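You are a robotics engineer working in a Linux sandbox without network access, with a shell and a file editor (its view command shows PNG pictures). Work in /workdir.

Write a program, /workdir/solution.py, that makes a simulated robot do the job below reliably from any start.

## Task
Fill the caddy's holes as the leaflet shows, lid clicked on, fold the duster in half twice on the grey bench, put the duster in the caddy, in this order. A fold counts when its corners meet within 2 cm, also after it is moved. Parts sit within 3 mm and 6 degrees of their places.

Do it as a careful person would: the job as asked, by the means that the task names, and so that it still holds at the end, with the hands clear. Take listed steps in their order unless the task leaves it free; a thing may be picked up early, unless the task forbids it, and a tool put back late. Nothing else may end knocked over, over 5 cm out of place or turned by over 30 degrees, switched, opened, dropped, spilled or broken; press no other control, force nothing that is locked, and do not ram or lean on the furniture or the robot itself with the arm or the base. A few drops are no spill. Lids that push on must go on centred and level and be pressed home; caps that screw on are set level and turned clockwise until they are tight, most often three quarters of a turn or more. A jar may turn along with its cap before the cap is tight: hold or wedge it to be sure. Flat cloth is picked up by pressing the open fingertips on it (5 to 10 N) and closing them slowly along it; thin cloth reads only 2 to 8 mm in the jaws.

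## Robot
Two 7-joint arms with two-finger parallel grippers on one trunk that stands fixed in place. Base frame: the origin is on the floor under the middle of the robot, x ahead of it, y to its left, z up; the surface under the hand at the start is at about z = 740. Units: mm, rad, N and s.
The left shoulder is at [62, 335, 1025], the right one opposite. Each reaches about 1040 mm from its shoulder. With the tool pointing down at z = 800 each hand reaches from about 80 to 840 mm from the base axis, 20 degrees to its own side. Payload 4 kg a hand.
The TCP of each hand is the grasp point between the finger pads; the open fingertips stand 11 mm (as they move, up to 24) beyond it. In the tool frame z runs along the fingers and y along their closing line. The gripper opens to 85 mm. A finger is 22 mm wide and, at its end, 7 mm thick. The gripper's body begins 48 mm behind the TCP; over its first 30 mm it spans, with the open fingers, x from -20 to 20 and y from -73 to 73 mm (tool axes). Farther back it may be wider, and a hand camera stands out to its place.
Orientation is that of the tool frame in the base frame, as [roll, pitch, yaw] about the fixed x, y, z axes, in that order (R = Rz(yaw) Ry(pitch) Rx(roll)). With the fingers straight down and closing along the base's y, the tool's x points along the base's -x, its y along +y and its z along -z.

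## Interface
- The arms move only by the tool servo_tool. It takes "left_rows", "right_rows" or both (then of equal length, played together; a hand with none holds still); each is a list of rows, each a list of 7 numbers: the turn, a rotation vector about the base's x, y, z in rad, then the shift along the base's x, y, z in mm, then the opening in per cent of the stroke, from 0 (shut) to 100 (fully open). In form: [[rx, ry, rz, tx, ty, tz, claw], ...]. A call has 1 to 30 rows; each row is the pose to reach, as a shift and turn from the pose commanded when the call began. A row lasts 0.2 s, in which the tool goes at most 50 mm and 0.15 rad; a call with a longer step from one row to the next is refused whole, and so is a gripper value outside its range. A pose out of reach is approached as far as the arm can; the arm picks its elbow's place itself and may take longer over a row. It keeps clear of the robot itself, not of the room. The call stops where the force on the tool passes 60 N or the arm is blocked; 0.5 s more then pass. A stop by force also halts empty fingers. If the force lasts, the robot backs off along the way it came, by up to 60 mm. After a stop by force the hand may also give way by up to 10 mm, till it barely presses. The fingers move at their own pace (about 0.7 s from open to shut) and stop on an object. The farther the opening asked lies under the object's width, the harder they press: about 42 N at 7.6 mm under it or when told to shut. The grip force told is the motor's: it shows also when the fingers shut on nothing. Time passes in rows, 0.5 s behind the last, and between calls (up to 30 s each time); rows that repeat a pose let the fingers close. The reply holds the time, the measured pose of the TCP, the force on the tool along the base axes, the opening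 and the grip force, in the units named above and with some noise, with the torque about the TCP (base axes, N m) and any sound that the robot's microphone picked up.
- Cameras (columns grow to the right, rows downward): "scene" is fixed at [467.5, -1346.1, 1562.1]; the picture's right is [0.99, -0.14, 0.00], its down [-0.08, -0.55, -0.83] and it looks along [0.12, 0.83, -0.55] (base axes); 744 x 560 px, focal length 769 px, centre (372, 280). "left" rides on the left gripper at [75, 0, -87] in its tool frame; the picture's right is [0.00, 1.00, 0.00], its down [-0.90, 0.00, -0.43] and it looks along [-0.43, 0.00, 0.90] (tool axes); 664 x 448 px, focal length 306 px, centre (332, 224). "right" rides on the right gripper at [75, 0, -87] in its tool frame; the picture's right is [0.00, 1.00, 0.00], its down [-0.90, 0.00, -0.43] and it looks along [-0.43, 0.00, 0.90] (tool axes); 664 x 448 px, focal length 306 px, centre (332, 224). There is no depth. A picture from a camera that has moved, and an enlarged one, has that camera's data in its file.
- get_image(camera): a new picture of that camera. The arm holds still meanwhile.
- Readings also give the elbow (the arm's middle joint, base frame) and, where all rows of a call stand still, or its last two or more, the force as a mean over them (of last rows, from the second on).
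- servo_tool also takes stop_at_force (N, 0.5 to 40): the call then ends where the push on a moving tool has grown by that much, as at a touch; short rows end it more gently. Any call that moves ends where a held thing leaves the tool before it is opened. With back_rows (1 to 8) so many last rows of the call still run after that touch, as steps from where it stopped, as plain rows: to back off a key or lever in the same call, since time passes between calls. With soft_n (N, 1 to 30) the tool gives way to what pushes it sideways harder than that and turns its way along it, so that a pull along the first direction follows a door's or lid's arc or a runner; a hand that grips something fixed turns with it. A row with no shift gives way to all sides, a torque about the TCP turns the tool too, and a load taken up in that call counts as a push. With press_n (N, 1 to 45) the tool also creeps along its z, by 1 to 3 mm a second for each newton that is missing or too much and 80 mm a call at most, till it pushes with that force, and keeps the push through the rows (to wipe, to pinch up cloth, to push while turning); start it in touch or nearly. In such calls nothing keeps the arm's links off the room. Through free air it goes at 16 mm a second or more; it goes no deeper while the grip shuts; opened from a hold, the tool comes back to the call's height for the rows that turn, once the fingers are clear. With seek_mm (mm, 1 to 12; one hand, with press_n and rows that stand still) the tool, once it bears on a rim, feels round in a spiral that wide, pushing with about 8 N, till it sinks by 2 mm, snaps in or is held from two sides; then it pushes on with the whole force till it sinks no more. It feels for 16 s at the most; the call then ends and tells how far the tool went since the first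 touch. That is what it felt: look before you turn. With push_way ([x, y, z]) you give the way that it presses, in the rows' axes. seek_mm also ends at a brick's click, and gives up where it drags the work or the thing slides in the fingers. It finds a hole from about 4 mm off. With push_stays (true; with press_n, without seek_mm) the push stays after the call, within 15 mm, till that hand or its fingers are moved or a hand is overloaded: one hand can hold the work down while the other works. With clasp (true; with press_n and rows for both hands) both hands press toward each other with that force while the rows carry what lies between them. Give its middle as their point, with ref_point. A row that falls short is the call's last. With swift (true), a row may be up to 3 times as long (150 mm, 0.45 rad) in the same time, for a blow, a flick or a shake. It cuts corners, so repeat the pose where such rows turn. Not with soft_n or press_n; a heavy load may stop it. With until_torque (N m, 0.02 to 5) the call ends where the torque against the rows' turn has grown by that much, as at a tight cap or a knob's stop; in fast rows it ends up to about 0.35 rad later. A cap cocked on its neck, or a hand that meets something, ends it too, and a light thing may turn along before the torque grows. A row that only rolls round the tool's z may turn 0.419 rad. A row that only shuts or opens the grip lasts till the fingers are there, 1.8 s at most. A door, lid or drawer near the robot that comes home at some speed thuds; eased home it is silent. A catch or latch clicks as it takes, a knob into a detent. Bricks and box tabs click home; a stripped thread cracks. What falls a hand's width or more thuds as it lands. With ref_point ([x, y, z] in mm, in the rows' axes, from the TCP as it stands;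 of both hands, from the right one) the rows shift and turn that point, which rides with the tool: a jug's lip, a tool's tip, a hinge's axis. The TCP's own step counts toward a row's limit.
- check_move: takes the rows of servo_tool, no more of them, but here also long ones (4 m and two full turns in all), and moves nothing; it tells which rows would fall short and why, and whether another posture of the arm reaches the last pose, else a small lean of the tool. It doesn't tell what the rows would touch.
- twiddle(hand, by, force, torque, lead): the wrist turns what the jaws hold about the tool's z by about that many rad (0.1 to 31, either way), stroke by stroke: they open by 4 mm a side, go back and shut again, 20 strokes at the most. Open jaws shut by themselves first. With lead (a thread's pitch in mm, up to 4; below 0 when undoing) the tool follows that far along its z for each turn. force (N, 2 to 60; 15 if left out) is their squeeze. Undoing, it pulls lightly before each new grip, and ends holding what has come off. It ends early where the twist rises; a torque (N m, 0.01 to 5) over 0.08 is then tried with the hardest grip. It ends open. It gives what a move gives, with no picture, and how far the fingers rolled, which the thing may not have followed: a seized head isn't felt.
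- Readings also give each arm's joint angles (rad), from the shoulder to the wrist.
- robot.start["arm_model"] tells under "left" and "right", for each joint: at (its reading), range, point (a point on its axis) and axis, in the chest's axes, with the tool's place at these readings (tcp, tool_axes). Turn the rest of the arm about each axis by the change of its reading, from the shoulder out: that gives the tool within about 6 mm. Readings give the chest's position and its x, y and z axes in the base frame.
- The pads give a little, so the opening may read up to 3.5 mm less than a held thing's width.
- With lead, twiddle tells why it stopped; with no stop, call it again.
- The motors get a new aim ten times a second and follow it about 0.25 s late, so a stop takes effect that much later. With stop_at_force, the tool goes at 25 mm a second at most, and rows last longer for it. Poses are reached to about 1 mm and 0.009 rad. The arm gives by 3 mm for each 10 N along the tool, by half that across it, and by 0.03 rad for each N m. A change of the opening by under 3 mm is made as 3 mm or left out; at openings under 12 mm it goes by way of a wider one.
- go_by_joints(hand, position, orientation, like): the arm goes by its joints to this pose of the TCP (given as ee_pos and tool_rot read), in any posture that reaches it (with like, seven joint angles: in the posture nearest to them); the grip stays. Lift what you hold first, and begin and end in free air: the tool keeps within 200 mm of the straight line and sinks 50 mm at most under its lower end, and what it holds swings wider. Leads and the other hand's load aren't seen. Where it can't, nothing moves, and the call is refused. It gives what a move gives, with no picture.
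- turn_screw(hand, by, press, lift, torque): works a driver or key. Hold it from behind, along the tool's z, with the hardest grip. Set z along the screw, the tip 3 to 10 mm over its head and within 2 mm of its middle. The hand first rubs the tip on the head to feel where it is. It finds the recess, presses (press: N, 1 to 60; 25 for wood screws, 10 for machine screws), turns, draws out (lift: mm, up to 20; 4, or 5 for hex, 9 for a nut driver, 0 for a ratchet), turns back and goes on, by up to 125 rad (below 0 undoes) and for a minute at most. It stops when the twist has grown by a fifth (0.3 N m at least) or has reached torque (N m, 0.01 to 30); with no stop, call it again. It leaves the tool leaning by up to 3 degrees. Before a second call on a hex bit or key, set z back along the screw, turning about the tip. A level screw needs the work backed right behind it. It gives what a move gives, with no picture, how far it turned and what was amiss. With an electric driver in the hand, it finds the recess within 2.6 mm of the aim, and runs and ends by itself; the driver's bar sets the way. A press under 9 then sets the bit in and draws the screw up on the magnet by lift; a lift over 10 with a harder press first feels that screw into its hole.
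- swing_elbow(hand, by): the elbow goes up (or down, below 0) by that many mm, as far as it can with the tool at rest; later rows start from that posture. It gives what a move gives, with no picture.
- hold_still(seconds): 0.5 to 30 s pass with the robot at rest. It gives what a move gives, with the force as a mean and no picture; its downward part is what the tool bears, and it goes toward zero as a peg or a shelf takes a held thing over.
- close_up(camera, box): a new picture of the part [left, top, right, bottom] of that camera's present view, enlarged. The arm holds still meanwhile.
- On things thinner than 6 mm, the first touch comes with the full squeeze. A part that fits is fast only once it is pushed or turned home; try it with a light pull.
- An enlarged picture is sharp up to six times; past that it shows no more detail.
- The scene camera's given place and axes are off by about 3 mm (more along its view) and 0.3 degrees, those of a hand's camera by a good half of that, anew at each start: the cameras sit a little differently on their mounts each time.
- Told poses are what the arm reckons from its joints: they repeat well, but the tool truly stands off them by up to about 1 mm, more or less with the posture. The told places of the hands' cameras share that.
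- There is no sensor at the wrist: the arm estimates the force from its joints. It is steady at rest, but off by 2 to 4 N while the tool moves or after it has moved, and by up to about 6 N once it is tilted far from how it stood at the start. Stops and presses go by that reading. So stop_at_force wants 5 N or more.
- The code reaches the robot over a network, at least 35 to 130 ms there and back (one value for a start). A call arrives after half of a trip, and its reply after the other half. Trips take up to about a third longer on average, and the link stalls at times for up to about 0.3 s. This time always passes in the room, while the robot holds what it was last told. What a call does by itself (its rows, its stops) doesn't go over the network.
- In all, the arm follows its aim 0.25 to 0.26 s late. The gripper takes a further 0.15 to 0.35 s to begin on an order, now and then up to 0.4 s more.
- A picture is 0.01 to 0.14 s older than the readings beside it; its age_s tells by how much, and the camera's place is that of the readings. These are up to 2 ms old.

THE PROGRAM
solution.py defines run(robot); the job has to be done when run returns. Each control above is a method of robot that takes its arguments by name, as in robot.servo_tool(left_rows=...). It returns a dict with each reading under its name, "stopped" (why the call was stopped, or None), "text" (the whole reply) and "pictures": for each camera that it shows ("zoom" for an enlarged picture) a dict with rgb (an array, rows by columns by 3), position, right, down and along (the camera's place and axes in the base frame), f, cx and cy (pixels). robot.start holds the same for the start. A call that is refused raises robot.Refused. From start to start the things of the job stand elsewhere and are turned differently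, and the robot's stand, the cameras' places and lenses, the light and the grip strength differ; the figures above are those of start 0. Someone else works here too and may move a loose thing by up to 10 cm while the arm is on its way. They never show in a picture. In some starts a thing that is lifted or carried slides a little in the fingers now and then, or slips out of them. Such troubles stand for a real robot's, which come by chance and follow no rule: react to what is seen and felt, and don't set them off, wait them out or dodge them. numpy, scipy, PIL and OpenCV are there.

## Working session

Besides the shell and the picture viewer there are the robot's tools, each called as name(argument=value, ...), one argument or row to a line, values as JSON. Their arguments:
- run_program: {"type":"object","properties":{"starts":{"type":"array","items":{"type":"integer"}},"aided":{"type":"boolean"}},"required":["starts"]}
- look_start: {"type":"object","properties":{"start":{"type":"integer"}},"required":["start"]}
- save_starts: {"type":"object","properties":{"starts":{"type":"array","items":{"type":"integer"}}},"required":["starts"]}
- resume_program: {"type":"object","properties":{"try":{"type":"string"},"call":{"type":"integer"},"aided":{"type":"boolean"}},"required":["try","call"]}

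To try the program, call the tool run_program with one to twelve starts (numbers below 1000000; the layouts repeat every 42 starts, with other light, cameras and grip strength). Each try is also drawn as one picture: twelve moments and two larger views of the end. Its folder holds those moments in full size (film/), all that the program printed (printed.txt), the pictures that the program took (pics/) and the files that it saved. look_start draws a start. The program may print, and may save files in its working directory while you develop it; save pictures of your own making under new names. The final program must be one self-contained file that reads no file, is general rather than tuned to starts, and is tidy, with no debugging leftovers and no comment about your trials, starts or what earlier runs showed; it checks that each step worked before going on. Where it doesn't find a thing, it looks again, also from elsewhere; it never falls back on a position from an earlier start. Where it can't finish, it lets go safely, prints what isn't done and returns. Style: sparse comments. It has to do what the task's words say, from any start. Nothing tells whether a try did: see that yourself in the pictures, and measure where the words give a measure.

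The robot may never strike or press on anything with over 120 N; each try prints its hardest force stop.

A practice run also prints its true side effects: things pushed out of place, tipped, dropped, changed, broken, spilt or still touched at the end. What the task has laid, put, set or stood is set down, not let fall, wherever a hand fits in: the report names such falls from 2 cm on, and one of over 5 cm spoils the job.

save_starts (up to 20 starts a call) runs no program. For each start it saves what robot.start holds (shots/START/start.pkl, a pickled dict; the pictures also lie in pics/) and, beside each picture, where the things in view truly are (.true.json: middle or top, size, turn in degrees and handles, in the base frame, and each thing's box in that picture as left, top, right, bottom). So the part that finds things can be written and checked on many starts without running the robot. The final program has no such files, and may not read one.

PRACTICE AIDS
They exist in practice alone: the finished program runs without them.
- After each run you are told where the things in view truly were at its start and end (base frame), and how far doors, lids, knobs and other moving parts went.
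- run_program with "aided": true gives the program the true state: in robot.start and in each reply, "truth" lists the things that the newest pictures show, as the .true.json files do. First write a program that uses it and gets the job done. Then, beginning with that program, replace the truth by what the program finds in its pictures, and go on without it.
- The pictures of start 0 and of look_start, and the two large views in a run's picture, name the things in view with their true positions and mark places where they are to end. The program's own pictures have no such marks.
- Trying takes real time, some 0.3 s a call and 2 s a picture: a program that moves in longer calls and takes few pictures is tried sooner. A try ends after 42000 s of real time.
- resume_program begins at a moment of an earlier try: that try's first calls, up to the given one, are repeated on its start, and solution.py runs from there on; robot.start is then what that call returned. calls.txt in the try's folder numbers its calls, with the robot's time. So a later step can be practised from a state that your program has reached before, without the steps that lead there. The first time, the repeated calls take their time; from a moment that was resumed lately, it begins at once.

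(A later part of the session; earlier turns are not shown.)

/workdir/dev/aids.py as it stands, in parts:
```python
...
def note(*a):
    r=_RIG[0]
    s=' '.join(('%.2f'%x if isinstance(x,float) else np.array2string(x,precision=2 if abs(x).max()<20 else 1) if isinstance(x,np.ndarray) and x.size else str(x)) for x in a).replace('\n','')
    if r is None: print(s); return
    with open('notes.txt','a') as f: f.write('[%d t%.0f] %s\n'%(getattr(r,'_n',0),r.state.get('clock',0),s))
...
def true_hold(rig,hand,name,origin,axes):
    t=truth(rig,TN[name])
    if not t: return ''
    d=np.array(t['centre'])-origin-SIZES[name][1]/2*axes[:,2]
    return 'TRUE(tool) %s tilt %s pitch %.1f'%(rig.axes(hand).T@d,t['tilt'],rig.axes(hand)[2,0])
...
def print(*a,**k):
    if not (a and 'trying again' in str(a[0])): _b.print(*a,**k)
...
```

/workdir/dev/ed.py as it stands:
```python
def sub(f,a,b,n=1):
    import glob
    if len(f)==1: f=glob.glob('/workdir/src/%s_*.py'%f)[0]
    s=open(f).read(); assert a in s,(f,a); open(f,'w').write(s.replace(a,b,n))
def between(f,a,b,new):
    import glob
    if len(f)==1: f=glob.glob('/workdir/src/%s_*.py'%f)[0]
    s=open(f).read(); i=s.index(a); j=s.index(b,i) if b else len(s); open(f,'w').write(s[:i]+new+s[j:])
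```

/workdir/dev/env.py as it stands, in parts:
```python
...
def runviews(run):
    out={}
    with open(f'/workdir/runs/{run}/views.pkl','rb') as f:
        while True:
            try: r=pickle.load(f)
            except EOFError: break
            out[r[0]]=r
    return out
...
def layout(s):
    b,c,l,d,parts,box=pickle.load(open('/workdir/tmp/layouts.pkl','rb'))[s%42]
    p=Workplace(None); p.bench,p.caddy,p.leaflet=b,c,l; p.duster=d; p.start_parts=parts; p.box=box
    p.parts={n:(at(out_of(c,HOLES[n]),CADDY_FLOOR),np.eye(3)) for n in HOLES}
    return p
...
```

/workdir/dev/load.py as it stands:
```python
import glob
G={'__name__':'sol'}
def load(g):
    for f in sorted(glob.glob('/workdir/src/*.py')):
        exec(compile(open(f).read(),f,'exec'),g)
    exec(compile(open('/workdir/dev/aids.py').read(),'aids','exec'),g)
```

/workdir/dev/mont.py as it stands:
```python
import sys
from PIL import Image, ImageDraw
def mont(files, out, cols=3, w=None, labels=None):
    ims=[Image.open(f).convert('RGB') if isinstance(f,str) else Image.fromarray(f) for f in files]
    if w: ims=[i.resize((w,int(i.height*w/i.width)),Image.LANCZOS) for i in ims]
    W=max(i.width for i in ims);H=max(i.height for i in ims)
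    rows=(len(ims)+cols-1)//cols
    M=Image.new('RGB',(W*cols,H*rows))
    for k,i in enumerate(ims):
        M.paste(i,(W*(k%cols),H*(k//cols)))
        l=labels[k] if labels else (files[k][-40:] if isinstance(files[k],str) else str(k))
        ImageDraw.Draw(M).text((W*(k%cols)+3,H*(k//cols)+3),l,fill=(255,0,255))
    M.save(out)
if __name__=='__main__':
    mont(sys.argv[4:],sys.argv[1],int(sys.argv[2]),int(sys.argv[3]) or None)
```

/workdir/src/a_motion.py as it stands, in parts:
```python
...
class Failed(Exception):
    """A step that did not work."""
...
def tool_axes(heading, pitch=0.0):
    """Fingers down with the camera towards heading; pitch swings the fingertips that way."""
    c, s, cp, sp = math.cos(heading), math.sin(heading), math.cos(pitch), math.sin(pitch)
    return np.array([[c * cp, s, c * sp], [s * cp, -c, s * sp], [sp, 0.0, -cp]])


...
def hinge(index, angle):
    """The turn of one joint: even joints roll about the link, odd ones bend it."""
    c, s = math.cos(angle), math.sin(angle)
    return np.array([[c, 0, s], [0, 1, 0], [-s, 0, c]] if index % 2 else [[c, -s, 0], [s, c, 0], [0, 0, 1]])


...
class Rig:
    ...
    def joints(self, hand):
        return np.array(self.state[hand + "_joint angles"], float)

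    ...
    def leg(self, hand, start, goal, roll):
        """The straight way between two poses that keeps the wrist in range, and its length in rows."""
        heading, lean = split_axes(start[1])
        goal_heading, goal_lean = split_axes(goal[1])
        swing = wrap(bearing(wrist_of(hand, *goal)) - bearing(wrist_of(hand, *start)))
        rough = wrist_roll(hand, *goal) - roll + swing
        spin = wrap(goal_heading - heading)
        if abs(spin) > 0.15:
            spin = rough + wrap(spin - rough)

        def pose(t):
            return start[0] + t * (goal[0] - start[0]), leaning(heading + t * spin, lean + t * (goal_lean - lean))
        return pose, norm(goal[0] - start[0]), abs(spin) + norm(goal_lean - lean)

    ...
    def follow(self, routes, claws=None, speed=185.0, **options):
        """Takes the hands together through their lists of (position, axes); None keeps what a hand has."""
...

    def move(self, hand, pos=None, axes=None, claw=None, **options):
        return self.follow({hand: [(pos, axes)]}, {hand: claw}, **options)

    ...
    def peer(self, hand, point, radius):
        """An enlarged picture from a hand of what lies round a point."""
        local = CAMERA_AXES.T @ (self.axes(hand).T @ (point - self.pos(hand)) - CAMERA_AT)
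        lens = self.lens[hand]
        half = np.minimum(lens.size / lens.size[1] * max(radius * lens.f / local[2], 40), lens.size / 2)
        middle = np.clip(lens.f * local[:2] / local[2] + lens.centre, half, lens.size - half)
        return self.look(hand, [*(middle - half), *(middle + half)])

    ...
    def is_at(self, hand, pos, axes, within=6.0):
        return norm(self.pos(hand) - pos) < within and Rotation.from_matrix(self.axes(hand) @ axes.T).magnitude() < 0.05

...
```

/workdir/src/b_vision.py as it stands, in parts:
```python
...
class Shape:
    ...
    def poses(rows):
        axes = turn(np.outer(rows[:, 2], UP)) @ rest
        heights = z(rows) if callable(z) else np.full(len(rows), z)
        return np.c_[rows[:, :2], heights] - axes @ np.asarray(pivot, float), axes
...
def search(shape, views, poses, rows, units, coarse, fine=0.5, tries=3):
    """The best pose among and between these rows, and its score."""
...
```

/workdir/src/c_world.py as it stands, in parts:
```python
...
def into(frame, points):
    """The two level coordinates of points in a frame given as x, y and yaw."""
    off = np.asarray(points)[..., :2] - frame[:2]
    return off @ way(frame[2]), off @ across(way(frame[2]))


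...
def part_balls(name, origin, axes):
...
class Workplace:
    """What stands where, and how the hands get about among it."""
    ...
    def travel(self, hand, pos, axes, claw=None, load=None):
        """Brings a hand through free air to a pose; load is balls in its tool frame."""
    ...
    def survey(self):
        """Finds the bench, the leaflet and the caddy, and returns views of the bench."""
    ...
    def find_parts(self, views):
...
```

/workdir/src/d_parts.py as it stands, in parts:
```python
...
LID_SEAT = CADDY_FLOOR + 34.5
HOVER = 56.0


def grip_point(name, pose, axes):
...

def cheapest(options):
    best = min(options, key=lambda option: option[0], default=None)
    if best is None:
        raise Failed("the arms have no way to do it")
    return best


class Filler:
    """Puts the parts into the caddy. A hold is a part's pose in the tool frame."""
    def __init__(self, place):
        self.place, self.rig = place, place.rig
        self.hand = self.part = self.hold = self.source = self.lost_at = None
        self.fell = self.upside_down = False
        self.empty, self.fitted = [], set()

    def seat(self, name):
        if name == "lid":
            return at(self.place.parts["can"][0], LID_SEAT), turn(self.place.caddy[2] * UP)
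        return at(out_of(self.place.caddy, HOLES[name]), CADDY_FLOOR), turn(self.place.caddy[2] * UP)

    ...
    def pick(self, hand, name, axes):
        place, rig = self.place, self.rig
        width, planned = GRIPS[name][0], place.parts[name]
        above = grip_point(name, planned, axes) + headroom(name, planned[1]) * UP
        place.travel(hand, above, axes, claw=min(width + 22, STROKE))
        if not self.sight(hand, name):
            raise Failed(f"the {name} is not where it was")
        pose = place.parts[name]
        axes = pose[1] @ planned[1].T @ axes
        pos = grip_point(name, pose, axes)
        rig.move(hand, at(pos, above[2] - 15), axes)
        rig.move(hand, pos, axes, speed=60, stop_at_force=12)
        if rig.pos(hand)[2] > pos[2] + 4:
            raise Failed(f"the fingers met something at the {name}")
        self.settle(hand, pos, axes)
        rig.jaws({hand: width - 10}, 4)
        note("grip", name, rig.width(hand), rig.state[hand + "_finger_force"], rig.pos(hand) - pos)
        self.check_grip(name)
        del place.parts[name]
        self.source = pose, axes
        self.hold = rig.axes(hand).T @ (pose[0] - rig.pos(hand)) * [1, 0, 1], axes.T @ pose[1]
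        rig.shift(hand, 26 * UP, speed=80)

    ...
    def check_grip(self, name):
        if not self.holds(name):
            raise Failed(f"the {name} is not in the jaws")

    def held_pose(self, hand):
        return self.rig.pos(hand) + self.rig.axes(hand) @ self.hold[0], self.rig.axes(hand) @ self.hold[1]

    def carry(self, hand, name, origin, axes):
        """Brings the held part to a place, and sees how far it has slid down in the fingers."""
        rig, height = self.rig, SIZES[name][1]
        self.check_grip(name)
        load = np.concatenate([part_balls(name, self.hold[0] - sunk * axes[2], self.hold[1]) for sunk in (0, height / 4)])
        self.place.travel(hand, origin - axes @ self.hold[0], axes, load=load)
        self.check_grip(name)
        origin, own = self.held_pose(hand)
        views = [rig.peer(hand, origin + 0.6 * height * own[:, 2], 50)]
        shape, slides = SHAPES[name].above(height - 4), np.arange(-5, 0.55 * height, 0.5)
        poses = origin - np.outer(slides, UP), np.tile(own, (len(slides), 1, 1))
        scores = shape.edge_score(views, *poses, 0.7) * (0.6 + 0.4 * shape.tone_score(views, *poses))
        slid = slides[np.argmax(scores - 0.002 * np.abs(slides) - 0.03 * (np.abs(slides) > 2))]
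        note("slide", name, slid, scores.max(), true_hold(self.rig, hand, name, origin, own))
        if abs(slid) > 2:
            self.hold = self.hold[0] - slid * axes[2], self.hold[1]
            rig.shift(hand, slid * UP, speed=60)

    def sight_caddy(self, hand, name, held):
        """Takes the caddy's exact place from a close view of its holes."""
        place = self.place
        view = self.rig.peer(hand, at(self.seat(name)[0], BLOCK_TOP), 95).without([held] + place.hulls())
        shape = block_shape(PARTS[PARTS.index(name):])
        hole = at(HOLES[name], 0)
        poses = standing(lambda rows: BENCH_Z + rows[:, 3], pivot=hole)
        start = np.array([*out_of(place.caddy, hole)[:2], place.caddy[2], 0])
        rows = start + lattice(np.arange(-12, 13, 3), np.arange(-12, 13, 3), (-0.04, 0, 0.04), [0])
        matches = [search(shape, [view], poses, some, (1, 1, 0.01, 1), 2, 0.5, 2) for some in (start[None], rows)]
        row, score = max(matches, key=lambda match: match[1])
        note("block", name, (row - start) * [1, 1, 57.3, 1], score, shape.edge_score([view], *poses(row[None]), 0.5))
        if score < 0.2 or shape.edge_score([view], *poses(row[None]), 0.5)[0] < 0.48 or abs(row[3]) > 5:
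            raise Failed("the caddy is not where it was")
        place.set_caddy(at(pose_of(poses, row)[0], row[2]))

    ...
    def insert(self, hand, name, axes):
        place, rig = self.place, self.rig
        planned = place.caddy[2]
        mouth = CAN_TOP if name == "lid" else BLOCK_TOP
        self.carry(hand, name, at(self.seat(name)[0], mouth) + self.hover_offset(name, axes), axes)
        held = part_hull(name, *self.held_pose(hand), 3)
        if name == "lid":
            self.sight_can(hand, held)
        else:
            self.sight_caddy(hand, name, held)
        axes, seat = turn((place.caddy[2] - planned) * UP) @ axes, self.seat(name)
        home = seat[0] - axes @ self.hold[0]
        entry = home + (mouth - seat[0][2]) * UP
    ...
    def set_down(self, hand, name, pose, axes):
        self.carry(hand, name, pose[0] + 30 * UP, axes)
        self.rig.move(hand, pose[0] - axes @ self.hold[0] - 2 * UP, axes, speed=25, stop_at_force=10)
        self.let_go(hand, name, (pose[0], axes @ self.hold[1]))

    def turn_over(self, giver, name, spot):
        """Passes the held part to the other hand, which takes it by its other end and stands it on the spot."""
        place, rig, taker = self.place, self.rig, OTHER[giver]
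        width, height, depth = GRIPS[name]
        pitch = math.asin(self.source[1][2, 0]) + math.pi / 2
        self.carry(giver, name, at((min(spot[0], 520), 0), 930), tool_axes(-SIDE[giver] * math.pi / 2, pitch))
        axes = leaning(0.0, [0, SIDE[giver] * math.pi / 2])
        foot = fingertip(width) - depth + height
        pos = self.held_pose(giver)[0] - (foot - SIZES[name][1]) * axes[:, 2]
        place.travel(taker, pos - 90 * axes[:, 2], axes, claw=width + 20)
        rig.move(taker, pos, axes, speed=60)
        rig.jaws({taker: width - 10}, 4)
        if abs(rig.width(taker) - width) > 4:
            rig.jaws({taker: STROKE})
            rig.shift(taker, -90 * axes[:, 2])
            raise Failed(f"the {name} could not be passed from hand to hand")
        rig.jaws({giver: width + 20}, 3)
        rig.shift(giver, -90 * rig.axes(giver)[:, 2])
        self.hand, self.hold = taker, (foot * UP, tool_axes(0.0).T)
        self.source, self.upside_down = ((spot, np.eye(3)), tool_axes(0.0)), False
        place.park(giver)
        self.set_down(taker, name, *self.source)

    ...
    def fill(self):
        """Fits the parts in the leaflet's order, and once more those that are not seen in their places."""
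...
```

```bash
cd /workdir && sed -n 300,345p src/b_vision.py; cat > tmp/dr2.py <<'E'
import sys; sys.path.insert(0,'/workdir/dev')
from env import *
import re
nrun=0
for f in sorted(glob.glob('/workdir/runs/*/notes.txt')):
    run=f.split('/')[-2]; s=int(run.split('start')[1].split('_')[0]); L=open(f).read().split('\n')
    if not os.path.exists(f[:-9]+'views.pkl') or int(run[:3])<18: continue
    if any('grip can' in l for l in L): nrun+=1
    name=None; V=None
    for l in L:
        m=re.match(r'\[(\d+) t(\d+)\] grip (\w+)',l)
        if m: name,t0=m[3],int(m[2])
        m=re.match(r'\[(\d+) t(\d+)\] TROUBLE (the load left|the \w+ is not in the jaws|the \w+ does not sit)',l)
        if m and name and 'duster' not in l and int(m[2])>t0:
            V=V or runviews(run)
            for n in sorted(V):
                if n>int(m[1]):
                    T={t['name']:t for t in V[n][4].get('truth') or []}
                    if TN[name] in T:
                        t=T[TN[name]]; c=layout(s).caddy
                        print(run,name,m[3][-8:],'uv',np.array(into(c,t['centre'])).round(),'z',t['centre'][2],'tilt',t.get('tilt'),'FAILED' if any('FAILED' in x for x in L) else ''); break
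print(nrun)
E
python3 tmp/dr2.py
```

```text
def block_shape(holes=tuple(HOLES)):
    shape = Shape().spot("block", [(x, y, 22) for x in (-106, -36, 18, 68, 106) for y in (-145, -95)])
    shape.line((-113, -155, 22), (113, -155, 22), 16)
    for x in (-113, 113):
        shape.line((x, -155, 22), (x, -78, 22), 7)
    for name, radius, count in (("can", 27, 28), ("stick", 14, 20), ("brush", 9, 20)):
        if name in holes:
            shape.ring(radius, 22, count, 1, HOLES[name])
    return shape.frame(HOLES["bar"], (13, 13), 22, 6) if "bar" in holes else shape


def caddy_shape():
    shape = block_shape().frame(TRAY_MIDDLE, (113, 113), 34, 12).frame(TRAY_MIDDLE, (105, 105), 34, 8)
    return shape.spot("tray", [(x, 42 + y, 6) for x in (-75, 0, 75) for y in (-75, 0, 75)])


def leaflet_point(x, rise):
    return np.array([x, -96 + 153 * rise, 5 + 259 * rise])


def leaflet_shape():
    shape, face = Shape(), unit([0, -259, 153])
    corners = [leaflet_point(*c) for c in ((-210, 0), (210, 0), (210, 1), (-210, 1))]
    for k in range(4):
        shape.line(corners[k - 1], corners[k], 14, face, face)
    return shape.spot("white", [leaflet_point(x, r) for x in (-195, -100, 0, 100, 195) for r in (0.05, 0.45, 0.93)], face)


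def bench_shape():
    x, y = BENCH_HALF
    shape = Shape().line((-x, -y, 0), (-x, y, 0), 50).line((-x, y, 0), (x / 2, y, 0), 25)
    shape.line((-x, -y, 0), (x / 2, -y, 0), 25)
    return shape.spot("bench", [(u, v, 0) for u in (15 - x, 120 - x, 0) for v in np.linspace(15 - y, y - 15, 7)])


def bench_end_shape(side):
    x, y = BENCH_HALF
    shape = Shape().line((-x, side * (y - 3), 0), (x / 2, side * (y - 3), 0), 25)
    return shape.spot("bench", lattice(np.arange(20 - x, 0, 40), [side * (y - 20)], [0]))


SHAPES = {
    "can": Shape([(26, 0), (26, 33), (25.2, 34), (25.2, 42)]).ring(25, 42, 40, 1).ring(26, 0.5, 16, -1)
    .spot("cream", [(-8, 0, 38), (10, 0, 38), (0, 14, 38), (0, -14, 38)])
    .spot("blue", [(26, 0, 15), (26, 0, 28), (22.5, 13, 22), (22.5, -13, 22), (26, 0, 5)], FRONT)
018_start10 bar oad left uv [524. 163.] z 752.0 tilt 90 
018_start13 lid oad left uv [   5. -260.] z 745.0 tilt 180 
018_start13 bar oad left uv [ -34. -558.] z 771.0 tilt 0 
018_start13 bar oad left uv [  18. -279.] z 771.0 tilt 0 
018_start13 bar oad left uv [  35. -206.] z 771.0 tilt 0 
018_start30 can oad left uv [-110. -199.] z 761.0 tilt 0 
018_start30 bar the jaws uv [ -60. -537.] z 752.0 tilt 90 
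018_start5 bar oad left uv [ 246. -380.] z 752.0 tilt 90 
018_start5 bar the jaws uv [ 248. -379.] z 752.0 tilt 90 
019_start28 lid oad left uv [157. -74.] z 745.0 tilt 180 FAILED
019_start28 lid oad left uv [120. -20.] z 767.0 tilt 103 FAILED
019_start6 lid oad left uv [-178. -268.] z 745.0 tilt 0 
020_start21 lid oad left uv [-223. -556.] z 745.0 tilt 0 
039_start7 can oad left uv [-203. -405.] z 761.0 tilt 0 
070_start0 stick oad left uv [417.  89.] z 753.0 tilt 90 
070_start1 can oad left uv [-241. -659.] z 761.0 tilt 0 
070_start1 can oad left uv [-242. -660.] z 761.0 tilt 0 
070_start1 can oad left uv [-242. -660.] z 761.0 tilt 0 
070_start24 can the jaws uv [-62. 349.] z 761.0 tilt 0 
070_start7 bar oad left uv [ -62. -396.] z 771.0 tilt 0 
071_start0 can oad left uv [594. -88.] z 761.0 tilt 0 
071_start0 bar oad left uv [388. -91.] z 771.0 tilt 0 
071_start15 bar oad left uv [262.  36.] z 771.0 tilt 0 
071_start21 lid oad left uv [-220. -551.] z 745.0 tilt 0 
071_start4 brush oad left uv [-243. -235.] z 751.0 tilt 89 
071_start7 bar oad left uv [ -82. -354.] z 752.0 tilt 90 
076_start3 can oad left uv [-206.  186.] z 761.0 tilt 0 
076_start3 stick oad left uv [-216.   42.] z 768.0 tilt 0 
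076_start3 brush oad left uv [ 39. -41.] z 773.0 tilt 59 
076_start3 brush oad left uv [-343.   98.] z 751.0 tilt 89 
076_start4 stick oad left uv [-172. -184.] z 768.0 tilt 0 
076_start7 can oad left uv [-147. -318.] z 761.0 tilt 0 
079_start58 can oad left uv [ 167. -108.] z 761.0 tilt 0 FAILED
079_start58 stick oad left uv [  12. -116.] z 790.0 tilt 0 FAILED
079_start61 lid oad left uv [ 4. 42.] z 751.0 tilt 0 
079_start62 lid oad left uv [-123.  -61.] z 764.0 tilt 51 FAILED
079_start66 lid oad left uv [-11. 479.] z 745.0 tilt 0 
079_start66 lid oad left uv [-13. 447.] z 745.0 tilt 0 
079_start66 bar oad left uv [-129.  441.] z 752.0 tilt 90 
082_start25 stick oad left uv [ 121. -211.] z 768.0 tilt 0 FAILED
082_start25 brush  not sit uv [ 120. -114.] z 769.0 tilt 119 FAILED
78
```

```bash
cd /workdir && python3 - <<'E'
import glob,re,collections,numpy as np
D=collections.defaultdict(list)
for f in sorted(glob.glob('runs/0[78]*/notes.txt')):
    for l in open(f):
        m=re.search(r'slide (\w+) ([-\d.]+) ([\d.]+) TRUE\(tool\) \[(.*?)\] tilt (\d+) pitch ([-\d.]+)',l)
        if m:
            t=np.array(m[4].split(),float)
            if abs(float(m[2]))>2 or int(m[5])>3 or abs(t).max()>3: print(f[5:-10],m[1],m[2],m[3],t,m[5],m[6])
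            else: D[m[1]].append(float(m[3]))
for k,v in D.items(): print(k,len(v),np.percentile(v,[0,5,25,50,100]))
E
sed -n 345,362p src/b_vision.py
```

```text
070_start2 brush -3.25 0.38 [-1.6 -0.3 -0.4] 0 0.0
070_start20 can -2.25 0.51 [-0.3 -0.2 -0.2] 0 -0.0
070_start21 stick 23.00 0.52 [ 0.7  0.1 22.8] 1 0.0
070_start36 can 4.25 0.62 [-0.7 -0.2  5.2] 0 0.2
070_start7 can 6.00 0.48 [-1.1  0.5  0.2] 0 -0.0
071_start15 can -2.25 0.78 [-1.2 -1.5 -0.8] 1 0.4
071_start15 bar 4.50 0.32 [-10.   -2.3  21.4] 1 0.4
071_start15 bar -0.50 0.37 [-7.8 -1.9 19. ] 1 0.4
071_start15 bar -0.25 0.25 [-17.9  -3.8  26.6] 21 0.4
071_start15 bar 0.25 0.69 [ 0.   0.1 -0.3] 90 0.0
071_start15 bar -2.25 0.70 [ 1.3 -1.7  0.6] 179 0.9
071_start15 bar -1.25 0.64 [-0.6 -0.9  0.3] 179 0.4
071_start15 brush -3.25 0.44 [-2.3 -0.6 -0.4] 0 0.4
071_start21 brush -2.25 0.42 [-0.5 -0.8 -0.2] 0 -0.0
071_start7 can 6.00 0.48 [-1.6  0.6 -0.5] 0 0.0
076_start0 lid 3.50 0.74 [2.8 1.2 1.6] 1 0.4
076_start0 stick 3.25 0.55 [0.1 0.3 5. ] 0 0.4
076_start3 brush -4.75 0.39 [  4.   -0.3 -15.2] 53 -0.0
076_start3 brush -2.25 0.39 [-0.4 -0.4 -0.7] 1 0.9
076_start4 stick 4.25 0.26 [ 1.1 -0.2  4.1] 1 -0.0
076_start4 bar 2.50 0.56 [ 0.9 -0.7  2.2] 1 -0.0
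079_start43 can 5.50 0.45 [-0.   0.5 -0.3] 0 0.0
079_start44 stick -5.00 0.31 [-5.5  0.   0.4] 0 0.0
079_start44 bar 14.50 0.53 [-1.1 -0.4 16. ] 1 0.0
079_start44 brush 2.00 0.50 [-6.6  0.2 16.2] 1 0.0
079_start44 brush 2.00 0.46 [-6.2  0.5 15.6] 1 0.0
079_start44 brush 1.50 0.46 [-6.6  0.2 15.5] 0 0.0
079_start44 brush 2.00 0.48 [-6.9 -0.2 16.4] 0 0.0
079_start44 brush 2.00 0.45 [-7.2  0.2 16.2] 1 0.0
079_start44 brush 1.50 0.44 [-7.1 -0.2 15.9] 1 0.0
079_start44 brush -1.50 0.45 [-6.   0.5 15.7] 0 0.0
079_start44 brush 2.00 0.45 [-6.5 -0.  16.1] 0 0.0
079_start47 can 6.00 0.43 [-1.2  0.6 -0.3] 0 -0.0
079_start47 stick 10.00 0.40 [-4.5 -0.  15.1] 1 -0.0
079_start47 bar -3.50 0.66 [ 3.8  0.3 -5.5] 0 0.0
079_start50 can 6.00 0.66 [ 0.2 -0.8 -0.3] 0 0.2
079_start50 brush 42.00 0.26 [-33.1  -0.7  43.6] 15 0.4
079_start50 brush -1.00 0.20 [-16.1  -0.9   4.3] 15 0.4
079_start50 stick 10.00 0.43 [-5.  -0.9 16.2] 1 0.0
079_start50 bar 17.50 0.52 [-1.5 -0.6 18.7] 1 0.0
079_start51 stick 7.50 0.42 [-8.6 -0.7 15.8] 0 0.0
079_start51 stick -0.50 0.30 [-8.2  0.2  8. ] 0 0.0
079_start51 stick 10.00 0.44 [-4.5 -0.5 15.7] 1 -0.0
079_start57 bar 34.00 0.54 [-2.7  0.5 28.9] 15 0.4
079_start57 bar 0.50 0.50 [10.2  0.6 -3.1] 15 0.4
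079_start57 brush 10.00 0.35 [-0.4 -0.4 -0.2] 0 0.2
079_start57 bar 9.50 0.58 [-7.4  0.6 13.4] 1 0.4
079_start58 stick 7.50 0.48 [-8.9  0.7 16.8] 1 0.0
079_start58 stick -0.50 0.30 [-8.8  0.5  8.8] 0 -0.0
079_start58 stick 6.50 0.45 [-9.1  0.4 15.9] 2 0.0
079_start58 stick 0.00 0.45 [-9.3  0.3  9.3] 1 -0.0
079_start58 stick 5.50 0.43 [-10.7   0.1  16. ] 0 -0.0
079_start58 stick 0.50 0.40 [-10.5   0.2  10.2] 0 0.0
079_start58 stick 6.50 0.46 [-9.3  0.6 15.8] 1 -0.0
079_start58 stick -0.50 0.43 [-10.2   0.1   9.5] 1 0.0
079_start58 stick 5.50 0.45 [-9.9  0.4 15.8] 1 0.0
079_start58 stick 0.50 0.43 [-10.1   0.9  10.3] 1 -0.0
079_start58 stick 5.50 0.45 [-9.9  0.7 15.8] 1 0.0
079_start58 stick -0.50 0.43 [-10.6   1.2   9.9] 1 0.0
079_start58 stick 6.00 0.44 [-10.2  -0.3  16.5] 1 -0.0
079_start58 stick -1.00 0.41 [-10.6  -0.3   9.9] 0 0.0
079_start58 stick 5.50 0.44 [-10.7   0.8  15.8] 1 0.0
079_start58 stick -0.50 0.43 [-10.6   0.7  10.6] 1 0.0
079_start58 stick 7.50 0.46 [-9.6 -0.1 18.1] 0 0.0
079_start58 stick 0.00 0.42 [-10.3   0.1  10.6] 0 -0.0
079_start61 can 3.50 0.43 [-0.9  0.   3.4] 1 0.0
079_start62 stick 14.00 0.52 [ 1.4  0.7 20.8] 1 0.0
079_start66 bar 2.00 0.65 [-0.  -0.1  1.4] 178 0.9
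079_start66 bar 0.50 0.57 [ 0.8  0.2 -0.1] 180 -0.0
079_start66 brush -2.00 0.42 [-1.2 -0.1 -3.2] 2 0.0
082_start25 brush 21.00 0.30 [ 2.7  0.  -2.2] 19 0.0
082_start27 can 6.50 0.50 [ 0.7 -0.3 -0.8] 1 0.0
082_start43 can 6.50 0.48 [-0.1  0.8  1.1] 0 0.0
082_start43 bar 3.50 0.55 [-0.7 -0.5  3.3] 1 -0.0
082_start43 brush -3.50 0.48 [-0.9 -0.3 -0.6] 0 -0.0
082_start60 can 6.00 0.49 [ 0.3 -0.1 -0.5] 1 -0.0
can 33 [0.39  0.436 0.52  0.59  0.77 ]
lid 38 [0.57 0.59 0.62 0.65 0.76]
stick 38 [0.27   0.2885 0.3225 0.38   0.77  ]
bar 38 [0.52  0.54  0.63  0.655 0.73 ]
brush 35 [0.04  0.234 0.355 0.43  0.79 ]
    .spot("blue", [(26, 0, 15), (26, 0, 28), (22.5, 13, 22), (22.5, -13, 22), (26, 0, 5)], FRONT)
    .spot("steel", [(25, 0, 38)], FRONT),
    "lid": Shape([(27, 0), (26.5, 11)]).ring(26, 10.3, 40, 1).ring(27, 1, 40, -1)
    .spot("steel", [(0, 0, 11), (18, 0, 11), (-18, 0, 11), (0, 18, 11), (0, -18, 11)]),
    "stick": Shape([(13, 0), (13, 56)]).ring(12.6, 55.5, 28, 1).ring(12.8, 0.5, 16, -1)
    .spot("white", [(6, 0, 56), (-6, 6, 56), (-6, -6, 56)]).spot("pale", [(13, 0, z) for z in (18, 32, 46)], FRONT),
    "bar": bar_shape(),
    "brush": Shape([(8, 0), (8, 18), (10, 32), (10, 46), (8, 51), (8, 58), (12.2, 80)]).ring(12.1, 80, 28, 1)
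    .ring(7.3, 0.6, 14, -1).ring(8.3, 50, 12).spot("bristle", [(5, 0, 80), (-4, 4, 80), (-4, -4, 80)])
    .spot("handle", [(9, 0, 26), (10, 0, 40)], FRONT).spot("brass", [(8, y, 54) for y in (-3, 0, 3)], FRONT)
    .spot("bristle", [(9.5, 0, 66), (11, 0, 74)], FRONT),
}
PARTS = tuple(SHAPES)


def pad_shape(width):
    """The outline of the finger pads in the tool frame, as the hand's own camera sees it."""
    shape, tip = Shape(), fingertip(width)
```

```bash
cd /workdir && cp -r src tmp/src_082 && cat dev/ed.py tmp/head.py tmp/stub_fill.py && python3 - <<'E'
import sys; sys.path.insert(0,'dev')
from ed import *
between('d','    def carry(self, hand, name, origin, axes):','    def sight_caddy(','''    def carry(self, hand, name, origin, axes):
        """Brings the held part to a place and makes up for how it has moved in the fingers; gives the hand's axes."""
        rig, height = self.rig, SIZES[name][1]
        self.check_grip(name)
        axes = axes @ hinge(1, -self.tilt)
        load = np.concatenate([part_balls(name, self.hold[0] - sunk * axes[2], self.hold[1]) for sunk in (0, height / 4)])
        self.place.travel(hand, origin - axes @ self.hold[0], axes, load=load)
        self.check_grip(name)
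        slid, tilt = self.sight_hold(hand, name)
        if slid or tilt:
            self.hold, self.tilt, axes = slipped(self.hold, axes, slid, tilt), self.tilt + tilt, axes @ hinge(1, -tilt)
            rig.reach({hand: [(origin - axes @ self.hold[0], axes)]}, speed=60)
        return axes

    def sight_hold(self, hand, name):
        """How far the held part has slid down and tipped in the fingers."""
        rig, height = self.rig, SIZES[name][1]
        origin, own = self.held_pose(hand)
        views = [rig.peer(hand, origin + 0.6 * height * own[:, 2], 50)]
        return 0, 0

''')
sub('d','''def cheapest(options):''','''def slipped(hold, axes, slid, tilt):
    """A hold after the part has slid down and tipped between the pads."""
    return PAD_MIDDLE + hinge(1, tilt) @ (hold[0] - slid * axes[2] - PAD_MIDDLE), hinge(1, tilt) @ hold[1]


def cheapest(options):''')
sub('d','HOVER = 56.0\n','HOVER = 56.0\nPAD_MIDDLE = 12 * UP\n')
sub('d','''        self.empty, self.fitted = [], set()''','''        self.empty, self.fitted, self.tilt = [], set(), 0.0''')
sub('d','''        self.source = pose, axes
''','''        self.source, self.tilt = (pose, axes), 0.0
''')
sub('d','''        self.carry(hand, name, at(self.seat(name)[0], mouth)''','''        axes = self.carry(hand, name, at(self.seat(name)[0], mouth)''')
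sub('d','''        self.carry(hand, name, pose[0] + 30 * UP, axes)''','''        axes = self.carry(hand, name, pose[0] + 30 * UP, axes)''')
sub('d','''        self.hand, self.hold = taker, (foot * UP, tool_axes(0.0).T)''','''        self.hand, self.hold, self.tilt = taker, (foot * UP, tool_axes(0.0).T), 0.0''')
sub('a','''    def move(self, hand, pos=None''','''    def reach(self, routes, claws=None, speed=185.0):
        """Like follow, where the hands have to arrive."""
        self.follow(routes, claws, speed)
        if not all(self.is_at(hand, *poses[-1], 12) for hand, poses in routes.items()):
            raise Failed("the hands did not reach their places")

    def move(self, hand, pos=None''')
sub('a','''        if abs(spin) > 0.15:''','''        if abs(spin) > 0.15 and self.joints(hand)[5] > -0.3:''')
E
cat tmp/head.py - > solution.py <<'E'
import pickle
def run(robot):
    place=Workplace(Rig(robot)); place.find_parts(place.survey()); rig=place.rig
    f=Filler(place); st={}
    settle=f.settle
    def fake(hand,pos,axes):
        if f.part in place.parts and rig.claw[hand]>GRIPS[f.part][0]:
            n=f.part; sl=RNG.choice([0,RNG.uniform(0,{'can':12,'lid':0,'stick':20,'bar':24,'brush':8}[n])]); t=RNG.choice([0,1,1])*RNG.uniform(-.35,.35)*(n!='lid')*(0.5 if n=='can' else 1)
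            nominal=axes.T@(place.parts[n][0]-pos)*[1,0,1],axes.T@place.parts[n][1]
            h=slipped(nominal,axes,sl,t); a=place.parts[n][1]@h[1].T
            rig.move(hand,place.parts[n][0]-a@h[0],a,speed=40); st.update(nominal=nominal,true=(sl,t))
        else: settle(hand,pos,axes)
    f.settle=fake; pick=f.pick
    def pick2(*a): pick(*a); f.hold=st['nominal']
    f.pick=pick2
    def sh(hand,name):
        o,own=f.held_pose(hand); v=rig.peer(hand,o+0.6*SIZES[name][1]*own[:,2],50)
        pickle.dump((name,rig._n,f.hold,st['true']),open('holds.pkl','ab')); r=st['true']; st['true']=(0,0)
        h=slipped(f.hold,rig.axes(hand),*r); note('HOLD',name,*map(float,r),true_hold(rig,hand,name,rig.pos(hand)+rig.axes(hand)@h[0],rig.axes(hand)@h[1]))
        return r
    f.sight_hold=sh
    f.fill(); print(len(f.fitted))
E
grep -n "def sight_caddy" -B8 src/d_parts.py
```

```text
def sub(f,a,b,n=1):
    import glob
    if len(f)==1: f=glob.glob('/workdir/src/%s_*.py'%f)[0]
    s=open(f).read(); assert a in s,(f,a); open(f,'w').write(s.replace(a,b,n))
def between(f,a,b,new):
    import glob
    if len(f)==1: f=glob.glob('/workdir/src/%s_*.py'%f)[0]
    s=open(f).read(); i=s.index(a); j=s.index(b,i) if b else len(s); open(f,'w').write(s[:i]+new+s[j:])
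import os; os.environ['OPENBLAS_NUM_THREADS']='1'
import sys; sys.path.insert(0,'/workdir/dev')
import load; load.load(globals())
def run(robot):
    place=restore(robot); d=Duster(place); d.__dict__.update(place.extra); h,rig,b=d.hands,d.rig,d.brink
    rig._sv=View(__import__('pickle').load(open('/workdir/shots/%d/start.pkl'%(startno()%42),'rb'))['pictures']['scene'])
    def P(tag): print(tag,rig.width('left'),rig.width('right'),str(corners(rig).astype(int).tolist()).replace(' ',''))
    def Z(p,r=110): zoom_scene(rig,p,r)
    def rel(hand): k=(corners(rig)-h.tip(hand))@rig.axes(hand); return str(k[np.linalg.norm(k,axis=1)<70].round().astype(int).tolist()).replace(' ','')
    e=expno()
import os; os.environ['OPENBLAS_NUM_THREADS']='1'
import sys; sys.path.insert(0,'/workdir/dev')
import load; load.load(globals())
def run(robot):
    place=Workplace(Rig(robot)); place.extra=None
    place.find_parts(place.survey())
    f=Filler(place); f.fill()
    for h in HANDS: place.park(h)
    checkpoint(place,'filled'); print(len(f.fitted))
190-
191-    def sight_hold(self, hand, name):
192-        """How far the held part has slid down and tipped in the fingers."""
193-        rig, height = self.rig, SIZES[name][1]
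194-        origin, own = self.held_pose(hand)
195-        views = [rig.peer(hand, origin + 0.6 * height * own[:, 2], 50)]
196-        return 0, 0
197-
198:    def sight_caddy(self, hand, name, held):
```

run_program(
  starts=[84,85,86,87,88,89,90,91,92,93],
  aided=true,
)

```text
start 84: the program ran to its end; ended at 193 s after 120 calls; force stops 0; side effects: none; picture: runs/083_start84/film.png
truly, at the start (base frame, mm): wooden caddy middle [636.0, -508.0, 757.0], turned 107.0 degrees; blue polish can middle [537.0, 139.0, 761.0], turned -89.0 degrees; white lime stick middle [609.0, 179.0, 768.0], turned -94.0 degrees; red rouge bar middle [495.0, 212.0, 771.0], turned 20.0 degrees; dabbing brush middle [505.0, -45.0, 781.0], turned -101.0 degrees; can lid middle [566.0, -152.0, 745.0], turned 11.0 degrees; duster middle [702.0, 186.0, 761.0], its own corners [[737.0, 286.0, 741.0], [699.0, 215.0, 740.0], [616.0, 69.0, 741.0], [686.0, 90.0, 760.0]], 21% lying open; grey bench top [775.0, -130.0, 740.0], turned -90.0 degrees; caddy top [596.0, -520.0, 746.0], turned 107.0 degrees
truly, at the end (base frame, mm): wooden caddy middle [637.0, -507.0, 757.0], turned 107.0 degrees; blue polish can middle [767.0, -545.0, 767.0], turned -147.0 degrees; white lime stick middle [747.0, -481.0, 774.0], turned 178.0 degrees; red rouge bar middle [732.0, -433.0, 777.0], turned -73.0 degrees; dabbing brush middle [718.0, -389.0, 787.0], turned 155.0 degrees; can lid middle [767.0, -545.0, 786.0], turned -1.0 degrees; duster middle [702.0, 186.0, 761.0], its own corners [[737.0, 286.0, 741.0], [699.0, 215.0, 740.0], [616.0, 69.0, 741.0], [686.0, 90.0, 760.0]], 21% lying open; grey bench top [775.0, -130.0, 740.0], turned -90.0 degrees; caddy top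 [596.0, -520.0, 746.0], turned 107.0 degrees; leaflet middle [970.0, -211.0, 873.0], turned -79.0 degrees
5

start 85: the program ran to its end; ended at 186 s after 126 calls; force stops 0; side effects: none; picture: runs/083_start85/film.png
truly, at the start (base frame, mm): wooden caddy middle [483.0, -292.0, 757.0], turned -150.0 degrees; blue polish can middle [358.0, 429.0, 761.0], turned 18.0 degrees; white lime stick middle [307.0, -53.0, 768.0], turned 26.0 degrees; red rouge bar middle [380.0, 207.0, 771.0], turned 18.0 degrees; dabbing brush middle [380.0, 87.0, 781.0], turned -98.0 degrees; can lid middle [354.0, 290.0, 745.0], turned 33.0 degrees; duster middle [529.0, 172.0, 762.0], its own corners [[542.0, 270.0, 741.0], [531.0, 190.0, 740.0], [505.0, 30.0, 741.0], [576.0, 129.0, 741.0]], 21% lying open; grey bench top [575.0, -130.0, 740.0], turned -90.0 degrees; caddy top [504.0, -328.0, 746.0], turned -150.0 degrees; leaflet middle [790.0, -214.0, 873.0], turned -90.0 degrees
truly, at the end (base frame, mm): wooden caddy middle [483.0, -292.0, 757.0], turned -150.0 degrees; blue polish can middle [490.0, -158.0, 767.0], turned -41.0 degrees; white lime stick middle [433.0, -191.0, 774.0], turned 10.0 degrees; red rouge bar middle [389.0, -217.0, 777.0], turned 30.0 degrees; dabbing brush middle [348.0, -240.0, 787.0], turned -112.0 degrees; can lid middle [490.0, -158.0, 786.0], turned 3.0 degrees; duster middle [529.0, 172.0, 762.0], its own corners [[542.0, 270.0, 741.0], [531.0, 190.0, 740.0], [505.0, 30.0, 741.0], [576.0, 129.0, 741.0]], 21% lying open; grey bench top [575.0, -130.0, 740.0], turned -90.0 degrees; caddy top [504.0, -329.0, 746.0], turned -150.0 degrees; leaflet middle [790.0, -214.0, 873.0], turned -90.0 degrees
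5

start 86: the program ran to its end; ended at 183 s after 118 calls; force stops 0; side effects: none; picture: runs/083_start86/film.png
truly, at the start (base frame, mm): wooden caddy middle [628.0, -341.0, 757.0], turned -178.0 degrees; blue polish can middle [524.0, -48.0, 761.0], turned 97.0 degrees; white lime stick middle [684.0, 277.0, 768.0], turned -94.0 degrees; red rouge bar middle [575.0, 357.0, 771.0], turned -164.0 degrees; dabbing brush middle [646.0, -140.0, 781.0], turned -38.0 degrees; can lid middle [688.0, 94.0, 745.0], turned -174.0 degrees; duster middle [768.0, 284.0, 762.0], its own corners [[802.0, 367.0, 741.0], [785.0, 285.0, 741.0], [783.0, 143.0, 741.0], [695.0, 224.0, 777.0]], 23% lying open; grey bench top [825.0, -30.0, 740.0], turned -90.0 degrees; caddy top [629.0, -383.0, 746.0], turned -178.0 degrees
truly, at the end (base frame, mm): wooden caddy middle [628.0, -341.0, 757.0], turned -178.0 degrees; blue polish can middle [697.0, -226.0, 767.0], turned 114.0 degrees; white lime stick middle [632.0, -228.0, 774.0], turned -83.0 degrees; red rouge bar middle [581.0, -230.0, 777.0], turned -88.0 degrees; dabbing brush middle [533.0, -232.0, 787.0], turned -51.0 degrees; can lid middle [697.0, -226.0, 786.0], turned 144.0 degrees; duster middle [768.0, 284.0, 762.0], its own corners [[802.0, 367.0, 741.0], [785.0, 285.0, 741.0], [783.0, 143.0, 741.0], [695.0, 224.0, 777.0]], 23% lying open; grey bench top [825.0, -30.0, 740.0], turned -90.0 degrees; caddy top [629.0, -383.0, 746.0], turned -178.0 degrees; leaflet middle [941.0, -154.0, 873.0], turned -87.0 degrees
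5

start 87: the program ran to its end; ended at 377 s after 220 calls; force stops 0; side effects: none; picture: runs/083_start87/film.png
truly, at the start (base frame, mm): wooden caddy middle [450.0, -322.0, 757.0], turned -63.0 degrees; blue polish can middle [492.0, 36.0, 761.0], turned -165.0 degrees; white lime stick middle [416.0, 9.0, 768.0], turned -13.0 degrees; red rouge bar middle [379.0, 295.0, 771.0], turned -24.0 degrees; dabbing brush middle [316.0, 66.0, 781.0], turned -57.0 degrees; can lid middle [271.0, 341.0, 745.0], turned -16.0 degrees; duster middle [559.0, 255.0, 759.0], its own corners [[562.0, 352.0, 741.0], [559.0, 275.0, 740.0], [546.0, 114.0, 741.0], [571.0, 152.0, 770.0]], 18% lying open; grey bench top [575.0, -80.0, 740.0], turned -90.0 degrees; caddy top [488.0, -303.0, 746.0], turned -63.0 degrees; leaflet middle [801.0, 1.0, 873.0], turned -90.0 degrees
truly, at the end (base frame, mm): wooden caddy middle [449.0, -324.0, 757.0], turned -63.0 degrees; blue polish can middle [314.0, -310.0, 767.0], turned 135.0 degrees; white lime stick middle [345.0, -369.0, 774.0], turned -120.0 degrees; red rouge bar middle [369.0, -414.0, 777.0], turned -153.0 degrees; dabbing brush middle [390.0, -456.0, 788.0], turned -178.0 degrees; can lid middle [314.0, -310.0, 786.0], turned 85.0 degrees; duster middle [559.0, 255.0, 759.0], its own corners [[562.0, 352.0, 741.0], [559.0, 275.0, 740.0], [546.0, 114.0, 741.0], [571.0, 152.0, 770.0]], 18% lying open; grey bench top [575.0, -80.0, 740.0], turned -90.0 degrees; caddy top [486.0, -305.0, 746.0], turned -63.0 degrees
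the lid was not found
the lid was not found
4

start 88: the program ran to its end; ended at 190 s after 126 calls; force stops 0; side effects: none; picture: runs/083_start88/film.png
truly, at the start (base frame, mm): wooden caddy middle [634.0, -502.0, 757.0], turned -108.0 degrees; blue polish can middle [481.0, -99.0, 761.0], turned 99.0 degrees; white lime stick middle [486.0, 37.0, 768.0], turned 179.0 degrees; red rouge bar middle [405.0, -40.0, 771.0], turned 70.0 degrees; dabbing brush middle [422.0, -107.0, 781.0], turned 86.0 degrees; can lid middle [472.0, 186.0, 745.0], turned -57.0 degrees; duster middle [658.0, 51.0, 763.0], its own corners [[698.0, 135.0, 741.0], [663.0, 59.0, 741.0], [596.0, -84.0, 741.0], [603.0, 71.0, 749.0]], 19% lying open; grey bench top [725.0, -180.0, 740.0], turned -90.0 degrees; caddy top [674.0, -516.0, 746.0], turned -108.0 degrees; leaflet middle [853.0, -110.0, 873.0], turned -94.0 degrees
truly, at the end (base frame, mm): wooden caddy middle [634.0, -502.0, 757.0], turned -109.0 degrees; blue polish can middle [550.0, -396.0, 767.0], turned 65.0 degrees; white lime stick middle [530.0, -458.0, 774.0], turned -156.0 degrees; red rouge bar middle [513.0, -507.0, 777.0], turned -109.0 degrees; dabbing brush middle [499.0, -551.0, 787.0], turned -53.0 degrees; can lid middle [550.0, -396.0, 786.0], turned -31.0 degrees; duster middle [658.0, 51.0, 763.0], its own corners [[698.0, 135.0, 741.0], [663.0, 59.0, 741.0], [596.0, -84.0, 741.0], [603.0, 71.0, 749.0]], 19% lying open; grey bench top [725.0, -180.0, 740.0], turned -90.0 degrees; caddy top [674.0, -516.0, 746.0], turned -109.0 degrees
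5

start 89: the program ran to its end; ended at 171 s after 118 calls; force stops 0; side effects: none; picture: runs/083_start89/film.png
truly, at the start (base frame, mm): wooden caddy middle [559.0, -523.0, 757.0], turned 161.0 degrees; blue polish can middle [435.0, -126.0, 761.0], turned 12.0 degrees; white lime stick middle [447.0, -248.0, 768.0], turned 166.0 degrees; red rouge bar middle [406.0, 65.0, 771.0], turned 19.0 degrees; dabbing brush middle [371.0, -206.0, 781.0], turned -175.0 degrees; can lid middle [479.0, -22.0, 745.0], turned -36.0 degrees; duster middle [637.0, 156.0, 760.0], its own corners [[661.0, 252.0, 741.0], [633.0, 172.0, 741.0], [598.0, 20.0, 741.0], [677.0, 135.0, 741.0]], 21% lying open; grey bench top [675.0, -180.0, 740.0], turned -90.0 degrees; caddy top [546.0, -562.0, 746.0], turned 161.0 degrees
truly, at the end (base frame, mm): wooden caddy middle [559.0, -522.0, 757.0], turned 161.0 degrees; blue polish can middle [665.0, -439.0, 767.0], turned 7.0 degrees; white lime stick middle [602.0, -417.0, 774.0], turned 131.0 degrees; red rouge bar middle [553.0, -402.0, 777.0], turned -19.0 degrees; dabbing brush middle [510.0, -386.0, 787.0], turned 149.0 degrees; can lid middle [665.0, -439.0, 786.0], turned -86.0 degrees; duster middle [637.0, 156.0, 760.0], its own corners [[661.0, 252.0, 741.0], [633.0, 172.0, 741.0], [598.0, 20.0, 741.0], [677.0, 135.0, 741.0]], 21% lying open; grey bench top [675.0, -180.0, 740.0], turned -90.0 degrees; caddy top [545.0, -562.0, 746.0], turned 161.0 degrees
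5

start 90: the program ran to its end; ended at 429 s after 257 calls; force stops 0; side effects: none; picture: runs/083_start90/film.png
truly, at the start (base frame, mm): wooden caddy middle [544.0, -472.0, 757.0], turned -138.0 degrees; blue polish can middle [639.0, -86.0, 761.0], turned -46.0 degrees; white lime stick middle [558.0, -36.0, 768.0], turned -86.0 degrees; red rouge bar middle [445.0, 159.0, 771.0], turned 41.0 degrees; dabbing brush middle [457.0, 225.0, 781.0], turned -139.0 degrees; can lid middle [477.0, 288.0, 745.0], turned 11.0 degrees; duster middle [643.0, 153.0, 757.0], its own corners [[673.0, 258.0, 741.0], [668.0, 159.0, 741.0], [592.0, 7.0, 741.0], [685.0, 153.0, 762.0]], 22% lying open; grey bench top [675.0, -130.0, 740.0], turned -90.0 degrees; caddy top [572.0, -504.0, 746.0], turned -138.0 degrees
truly, at the end (base frame, mm): wooden caddy middle [544.0, -473.0, 757.0], turned -138.0 degrees; blue polish can middle [525.0, -338.0, 767.0], turned -72.0 degrees; white lime stick middle [475.0, -382.0, 774.0], turned -74.0 degrees; red rouge bar middle [437.0, -417.0, 777.0], turned 42.0 degrees; dabbing brush middle [401.0, -448.0, 788.0], turned -142.0 degrees; can lid middle [525.0, -338.0, 786.0], turned 143.0 degrees; duster middle [643.0, 153.0, 757.0], its own corners [[673.0, 258.0, 741.0], [668.0, 159.0, 741.0], [592.0, 7.0, 741.0], [685.0, 153.0, 762.0]], 22% lying open; grey bench top [675.0, -130.0, 740.0], turned -90.0 degrees; caddy top [572.0, -504.0, 746.0], turned -138.0 degrees
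5

start 91: the program ran to its end; ended at 238 s after 154 calls; force stops 0; side effects: none; picture: runs/083_start91/film.png
truly, at the start (base frame, mm): wooden caddy middle [493.0, -414.0, 757.0], turned -164.0 degrees; blue polish can middle [334.0, 116.0, 761.0], turned 107.0 degrees; white lime stick middle [461.0, -137.0, 768.0], turned -14.0 degrees; red rouge bar middle [380.0, 276.0, 771.0], turned -34.0 degrees; dabbing brush middle [376.0, -99.0, 781.0], turned -1.0 degrees; can lid middle [369.0, 415.0, 745.0], turned 121.0 degrees; duster middle [570.0, 264.0, 757.0], its own corners [[623.0, 346.0, 741.0], [584.0, 273.0, 741.0], [461.0, 146.0, 741.0], [591.0, 267.0, 779.0]], 21% lying open; grey bench top [625.0, -30.0, 740.0], turned -90.0 degrees; caddy top [505.0, -454.0, 746.0], turned -164.0 degrees; leaflet middle [838.0, -156.0, 873.0], turned -81.0 degrees
truly, at the end (base frame, mm): wooden caddy middle [493.0, -414.0, 757.0], turned -163.0 degrees; blue polish can middle [532.0, -284.0, 767.0], turned 6.0 degrees; white lime stick middle [468.0, -303.0, 774.0], turned -27.0 degrees; red rouge bar middle [420.0, -318.0, 777.0], turned -73.0 degrees; dabbing brush middle [374.0, -331.0, 788.0], turned -14.0 degrees; can lid middle [532.0, -284.0, 786.0], turned 14.0 degrees; duster middle [570.0, 264.0, 757.0], its own corners [[623.0, 346.0, 741.0], [584.0, 273.0, 741.0], [461.0, 146.0, 741.0], [591.0, 267.0, 779.0]], 21% lying open; grey bench top [625.0, -30.0, 740.0], turned -90.0 degrees; caddy top [505.0, -454.0, 746.0], turned -163.0 degrees; leaflet middle [838.0, -156.0, 873.0], turned -81.0 degrees
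5

start 92: the program ran to its end; ended at 165 s after 118 calls; force stops 0; side effects: none; picture: runs/083_start92/film.png
truly, at the start (base frame, mm): wooden caddy middle [673.0, -374.0, 757.0], turned -180.0 degrees; blue polish can middle [559.0, 162.0, 761.0], turned -110.0 degrees; white lime stick middle [607.0, -133.0, 768.0], turned -119.0 degrees; red rouge bar middle [453.0, 275.0, 771.0], turned -61.0 degrees; dabbing brush middle [571.0, 250.0, 781.0], turned -39.0 degrees; can lid middle [460.0, 192.0, 745.0], turned 54.0 degrees; duster middle [729.0, 212.0, 756.0], its own corners [[771.0, 301.0, 741.0], [754.0, 225.0, 741.0], [745.0, 74.0, 741.0], [690.0, 184.0, 768.0]], 27% lying open; grey bench top [775.0, -80.0, 740.0], turned -90.0 degrees; caddy top [673.0, -416.0, 746.0], turned -180.0 degrees
truly, at the end (base frame, mm): wooden caddy middle [673.0, -374.0, 757.0], turned -180.0 degrees; blue polish can middle [746.0, -262.0, 767.0], turned -110.0 degrees; white lime stick middle [681.0, -262.0, 774.0], turned -134.0 degrees; red rouge bar middle [630.0, -262.0, 777.0], turned -90.0 degrees; dabbing brush middle [583.0, -262.0, 787.0], turned -114.0 degrees; can lid middle [746.0, -262.0, 786.0], turned -7.0 degrees; duster middle [729.0, 212.0, 756.0], its own corners [[771.0, 301.0, 741.0], [754.0, 225.0, 741.0], [745.0, 74.0, 741.0], [690.0, 184.0, 768.0]], 27% lying open; grey bench top [775.0, -80.0, 740.0], turned -90.0 degrees; caddy top [673.0, -416.0, 746.0], turned -180.0 degrees; leaflet middle [941.0, -202.0, 873.0], turned -98.0 degrees
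5

start 93: the program ran to its end; ended at 195 s after 121 calls; force stops 0; side effects: none; picture: runs/083_start93/film.png
truly, at the start (base frame, mm): wooden caddy middle [483.0, -251.0, 757.0], turned -87.0 degrees; blue polish can middle [348.0, 57.0, 761.0], turned -163.0 degrees; white lime stick middle [497.0, -37.0, 768.0], turned 73.0 degrees; red rouge bar middle [359.0, 214.0, 771.0], turned 29.0 degrees; dabbing brush middle [322.0, 408.0, 781.0], turned 83.0 degrees; can lid middle [352.0, 298.0, 745.0], turned -135.0 degrees; duster middle [532.0, 301.0, 761.0], its own corners [[612.0, 407.0, 741.0], [559.0, 329.0, 741.0], [394.0, 231.0, 741.0], [544.0, 284.0, 760.0]], 23% lying open; grey bench top [575.0, -30.0, 740.0], turned -90.0 degrees; caddy top [525.0, -249.0, 746.0], turned -87.0 degrees
truly, at the end (base frame, mm): wooden caddy middle [483.0, -251.0, 757.0], turned -87.0 degrees; blue polish can middle [367.0, -184.0, 767.0], turned -160.0 degrees; white lime stick middle [370.0, -250.0, 774.0], turned 137.0 degrees; red rouge bar middle [373.0, -301.0, 777.0], turned 93.0 degrees; dabbing brush middle [375.0, -347.0, 787.0], turned 152.0 degrees; can lid middle [367.0, -184.0, 786.0], turned -132.0 degrees; duster middle [532.0, 301.0, 761.0], its own corners [[612.0, 407.0, 741.0], [559.0, 329.0, 741.0], [394.0, 231.0, 741.0], [544.0, 284.0, 760.0]], 23% lying open; grey bench top [575.0, -30.0, 740.0], turned -90.0 degrees
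5
```

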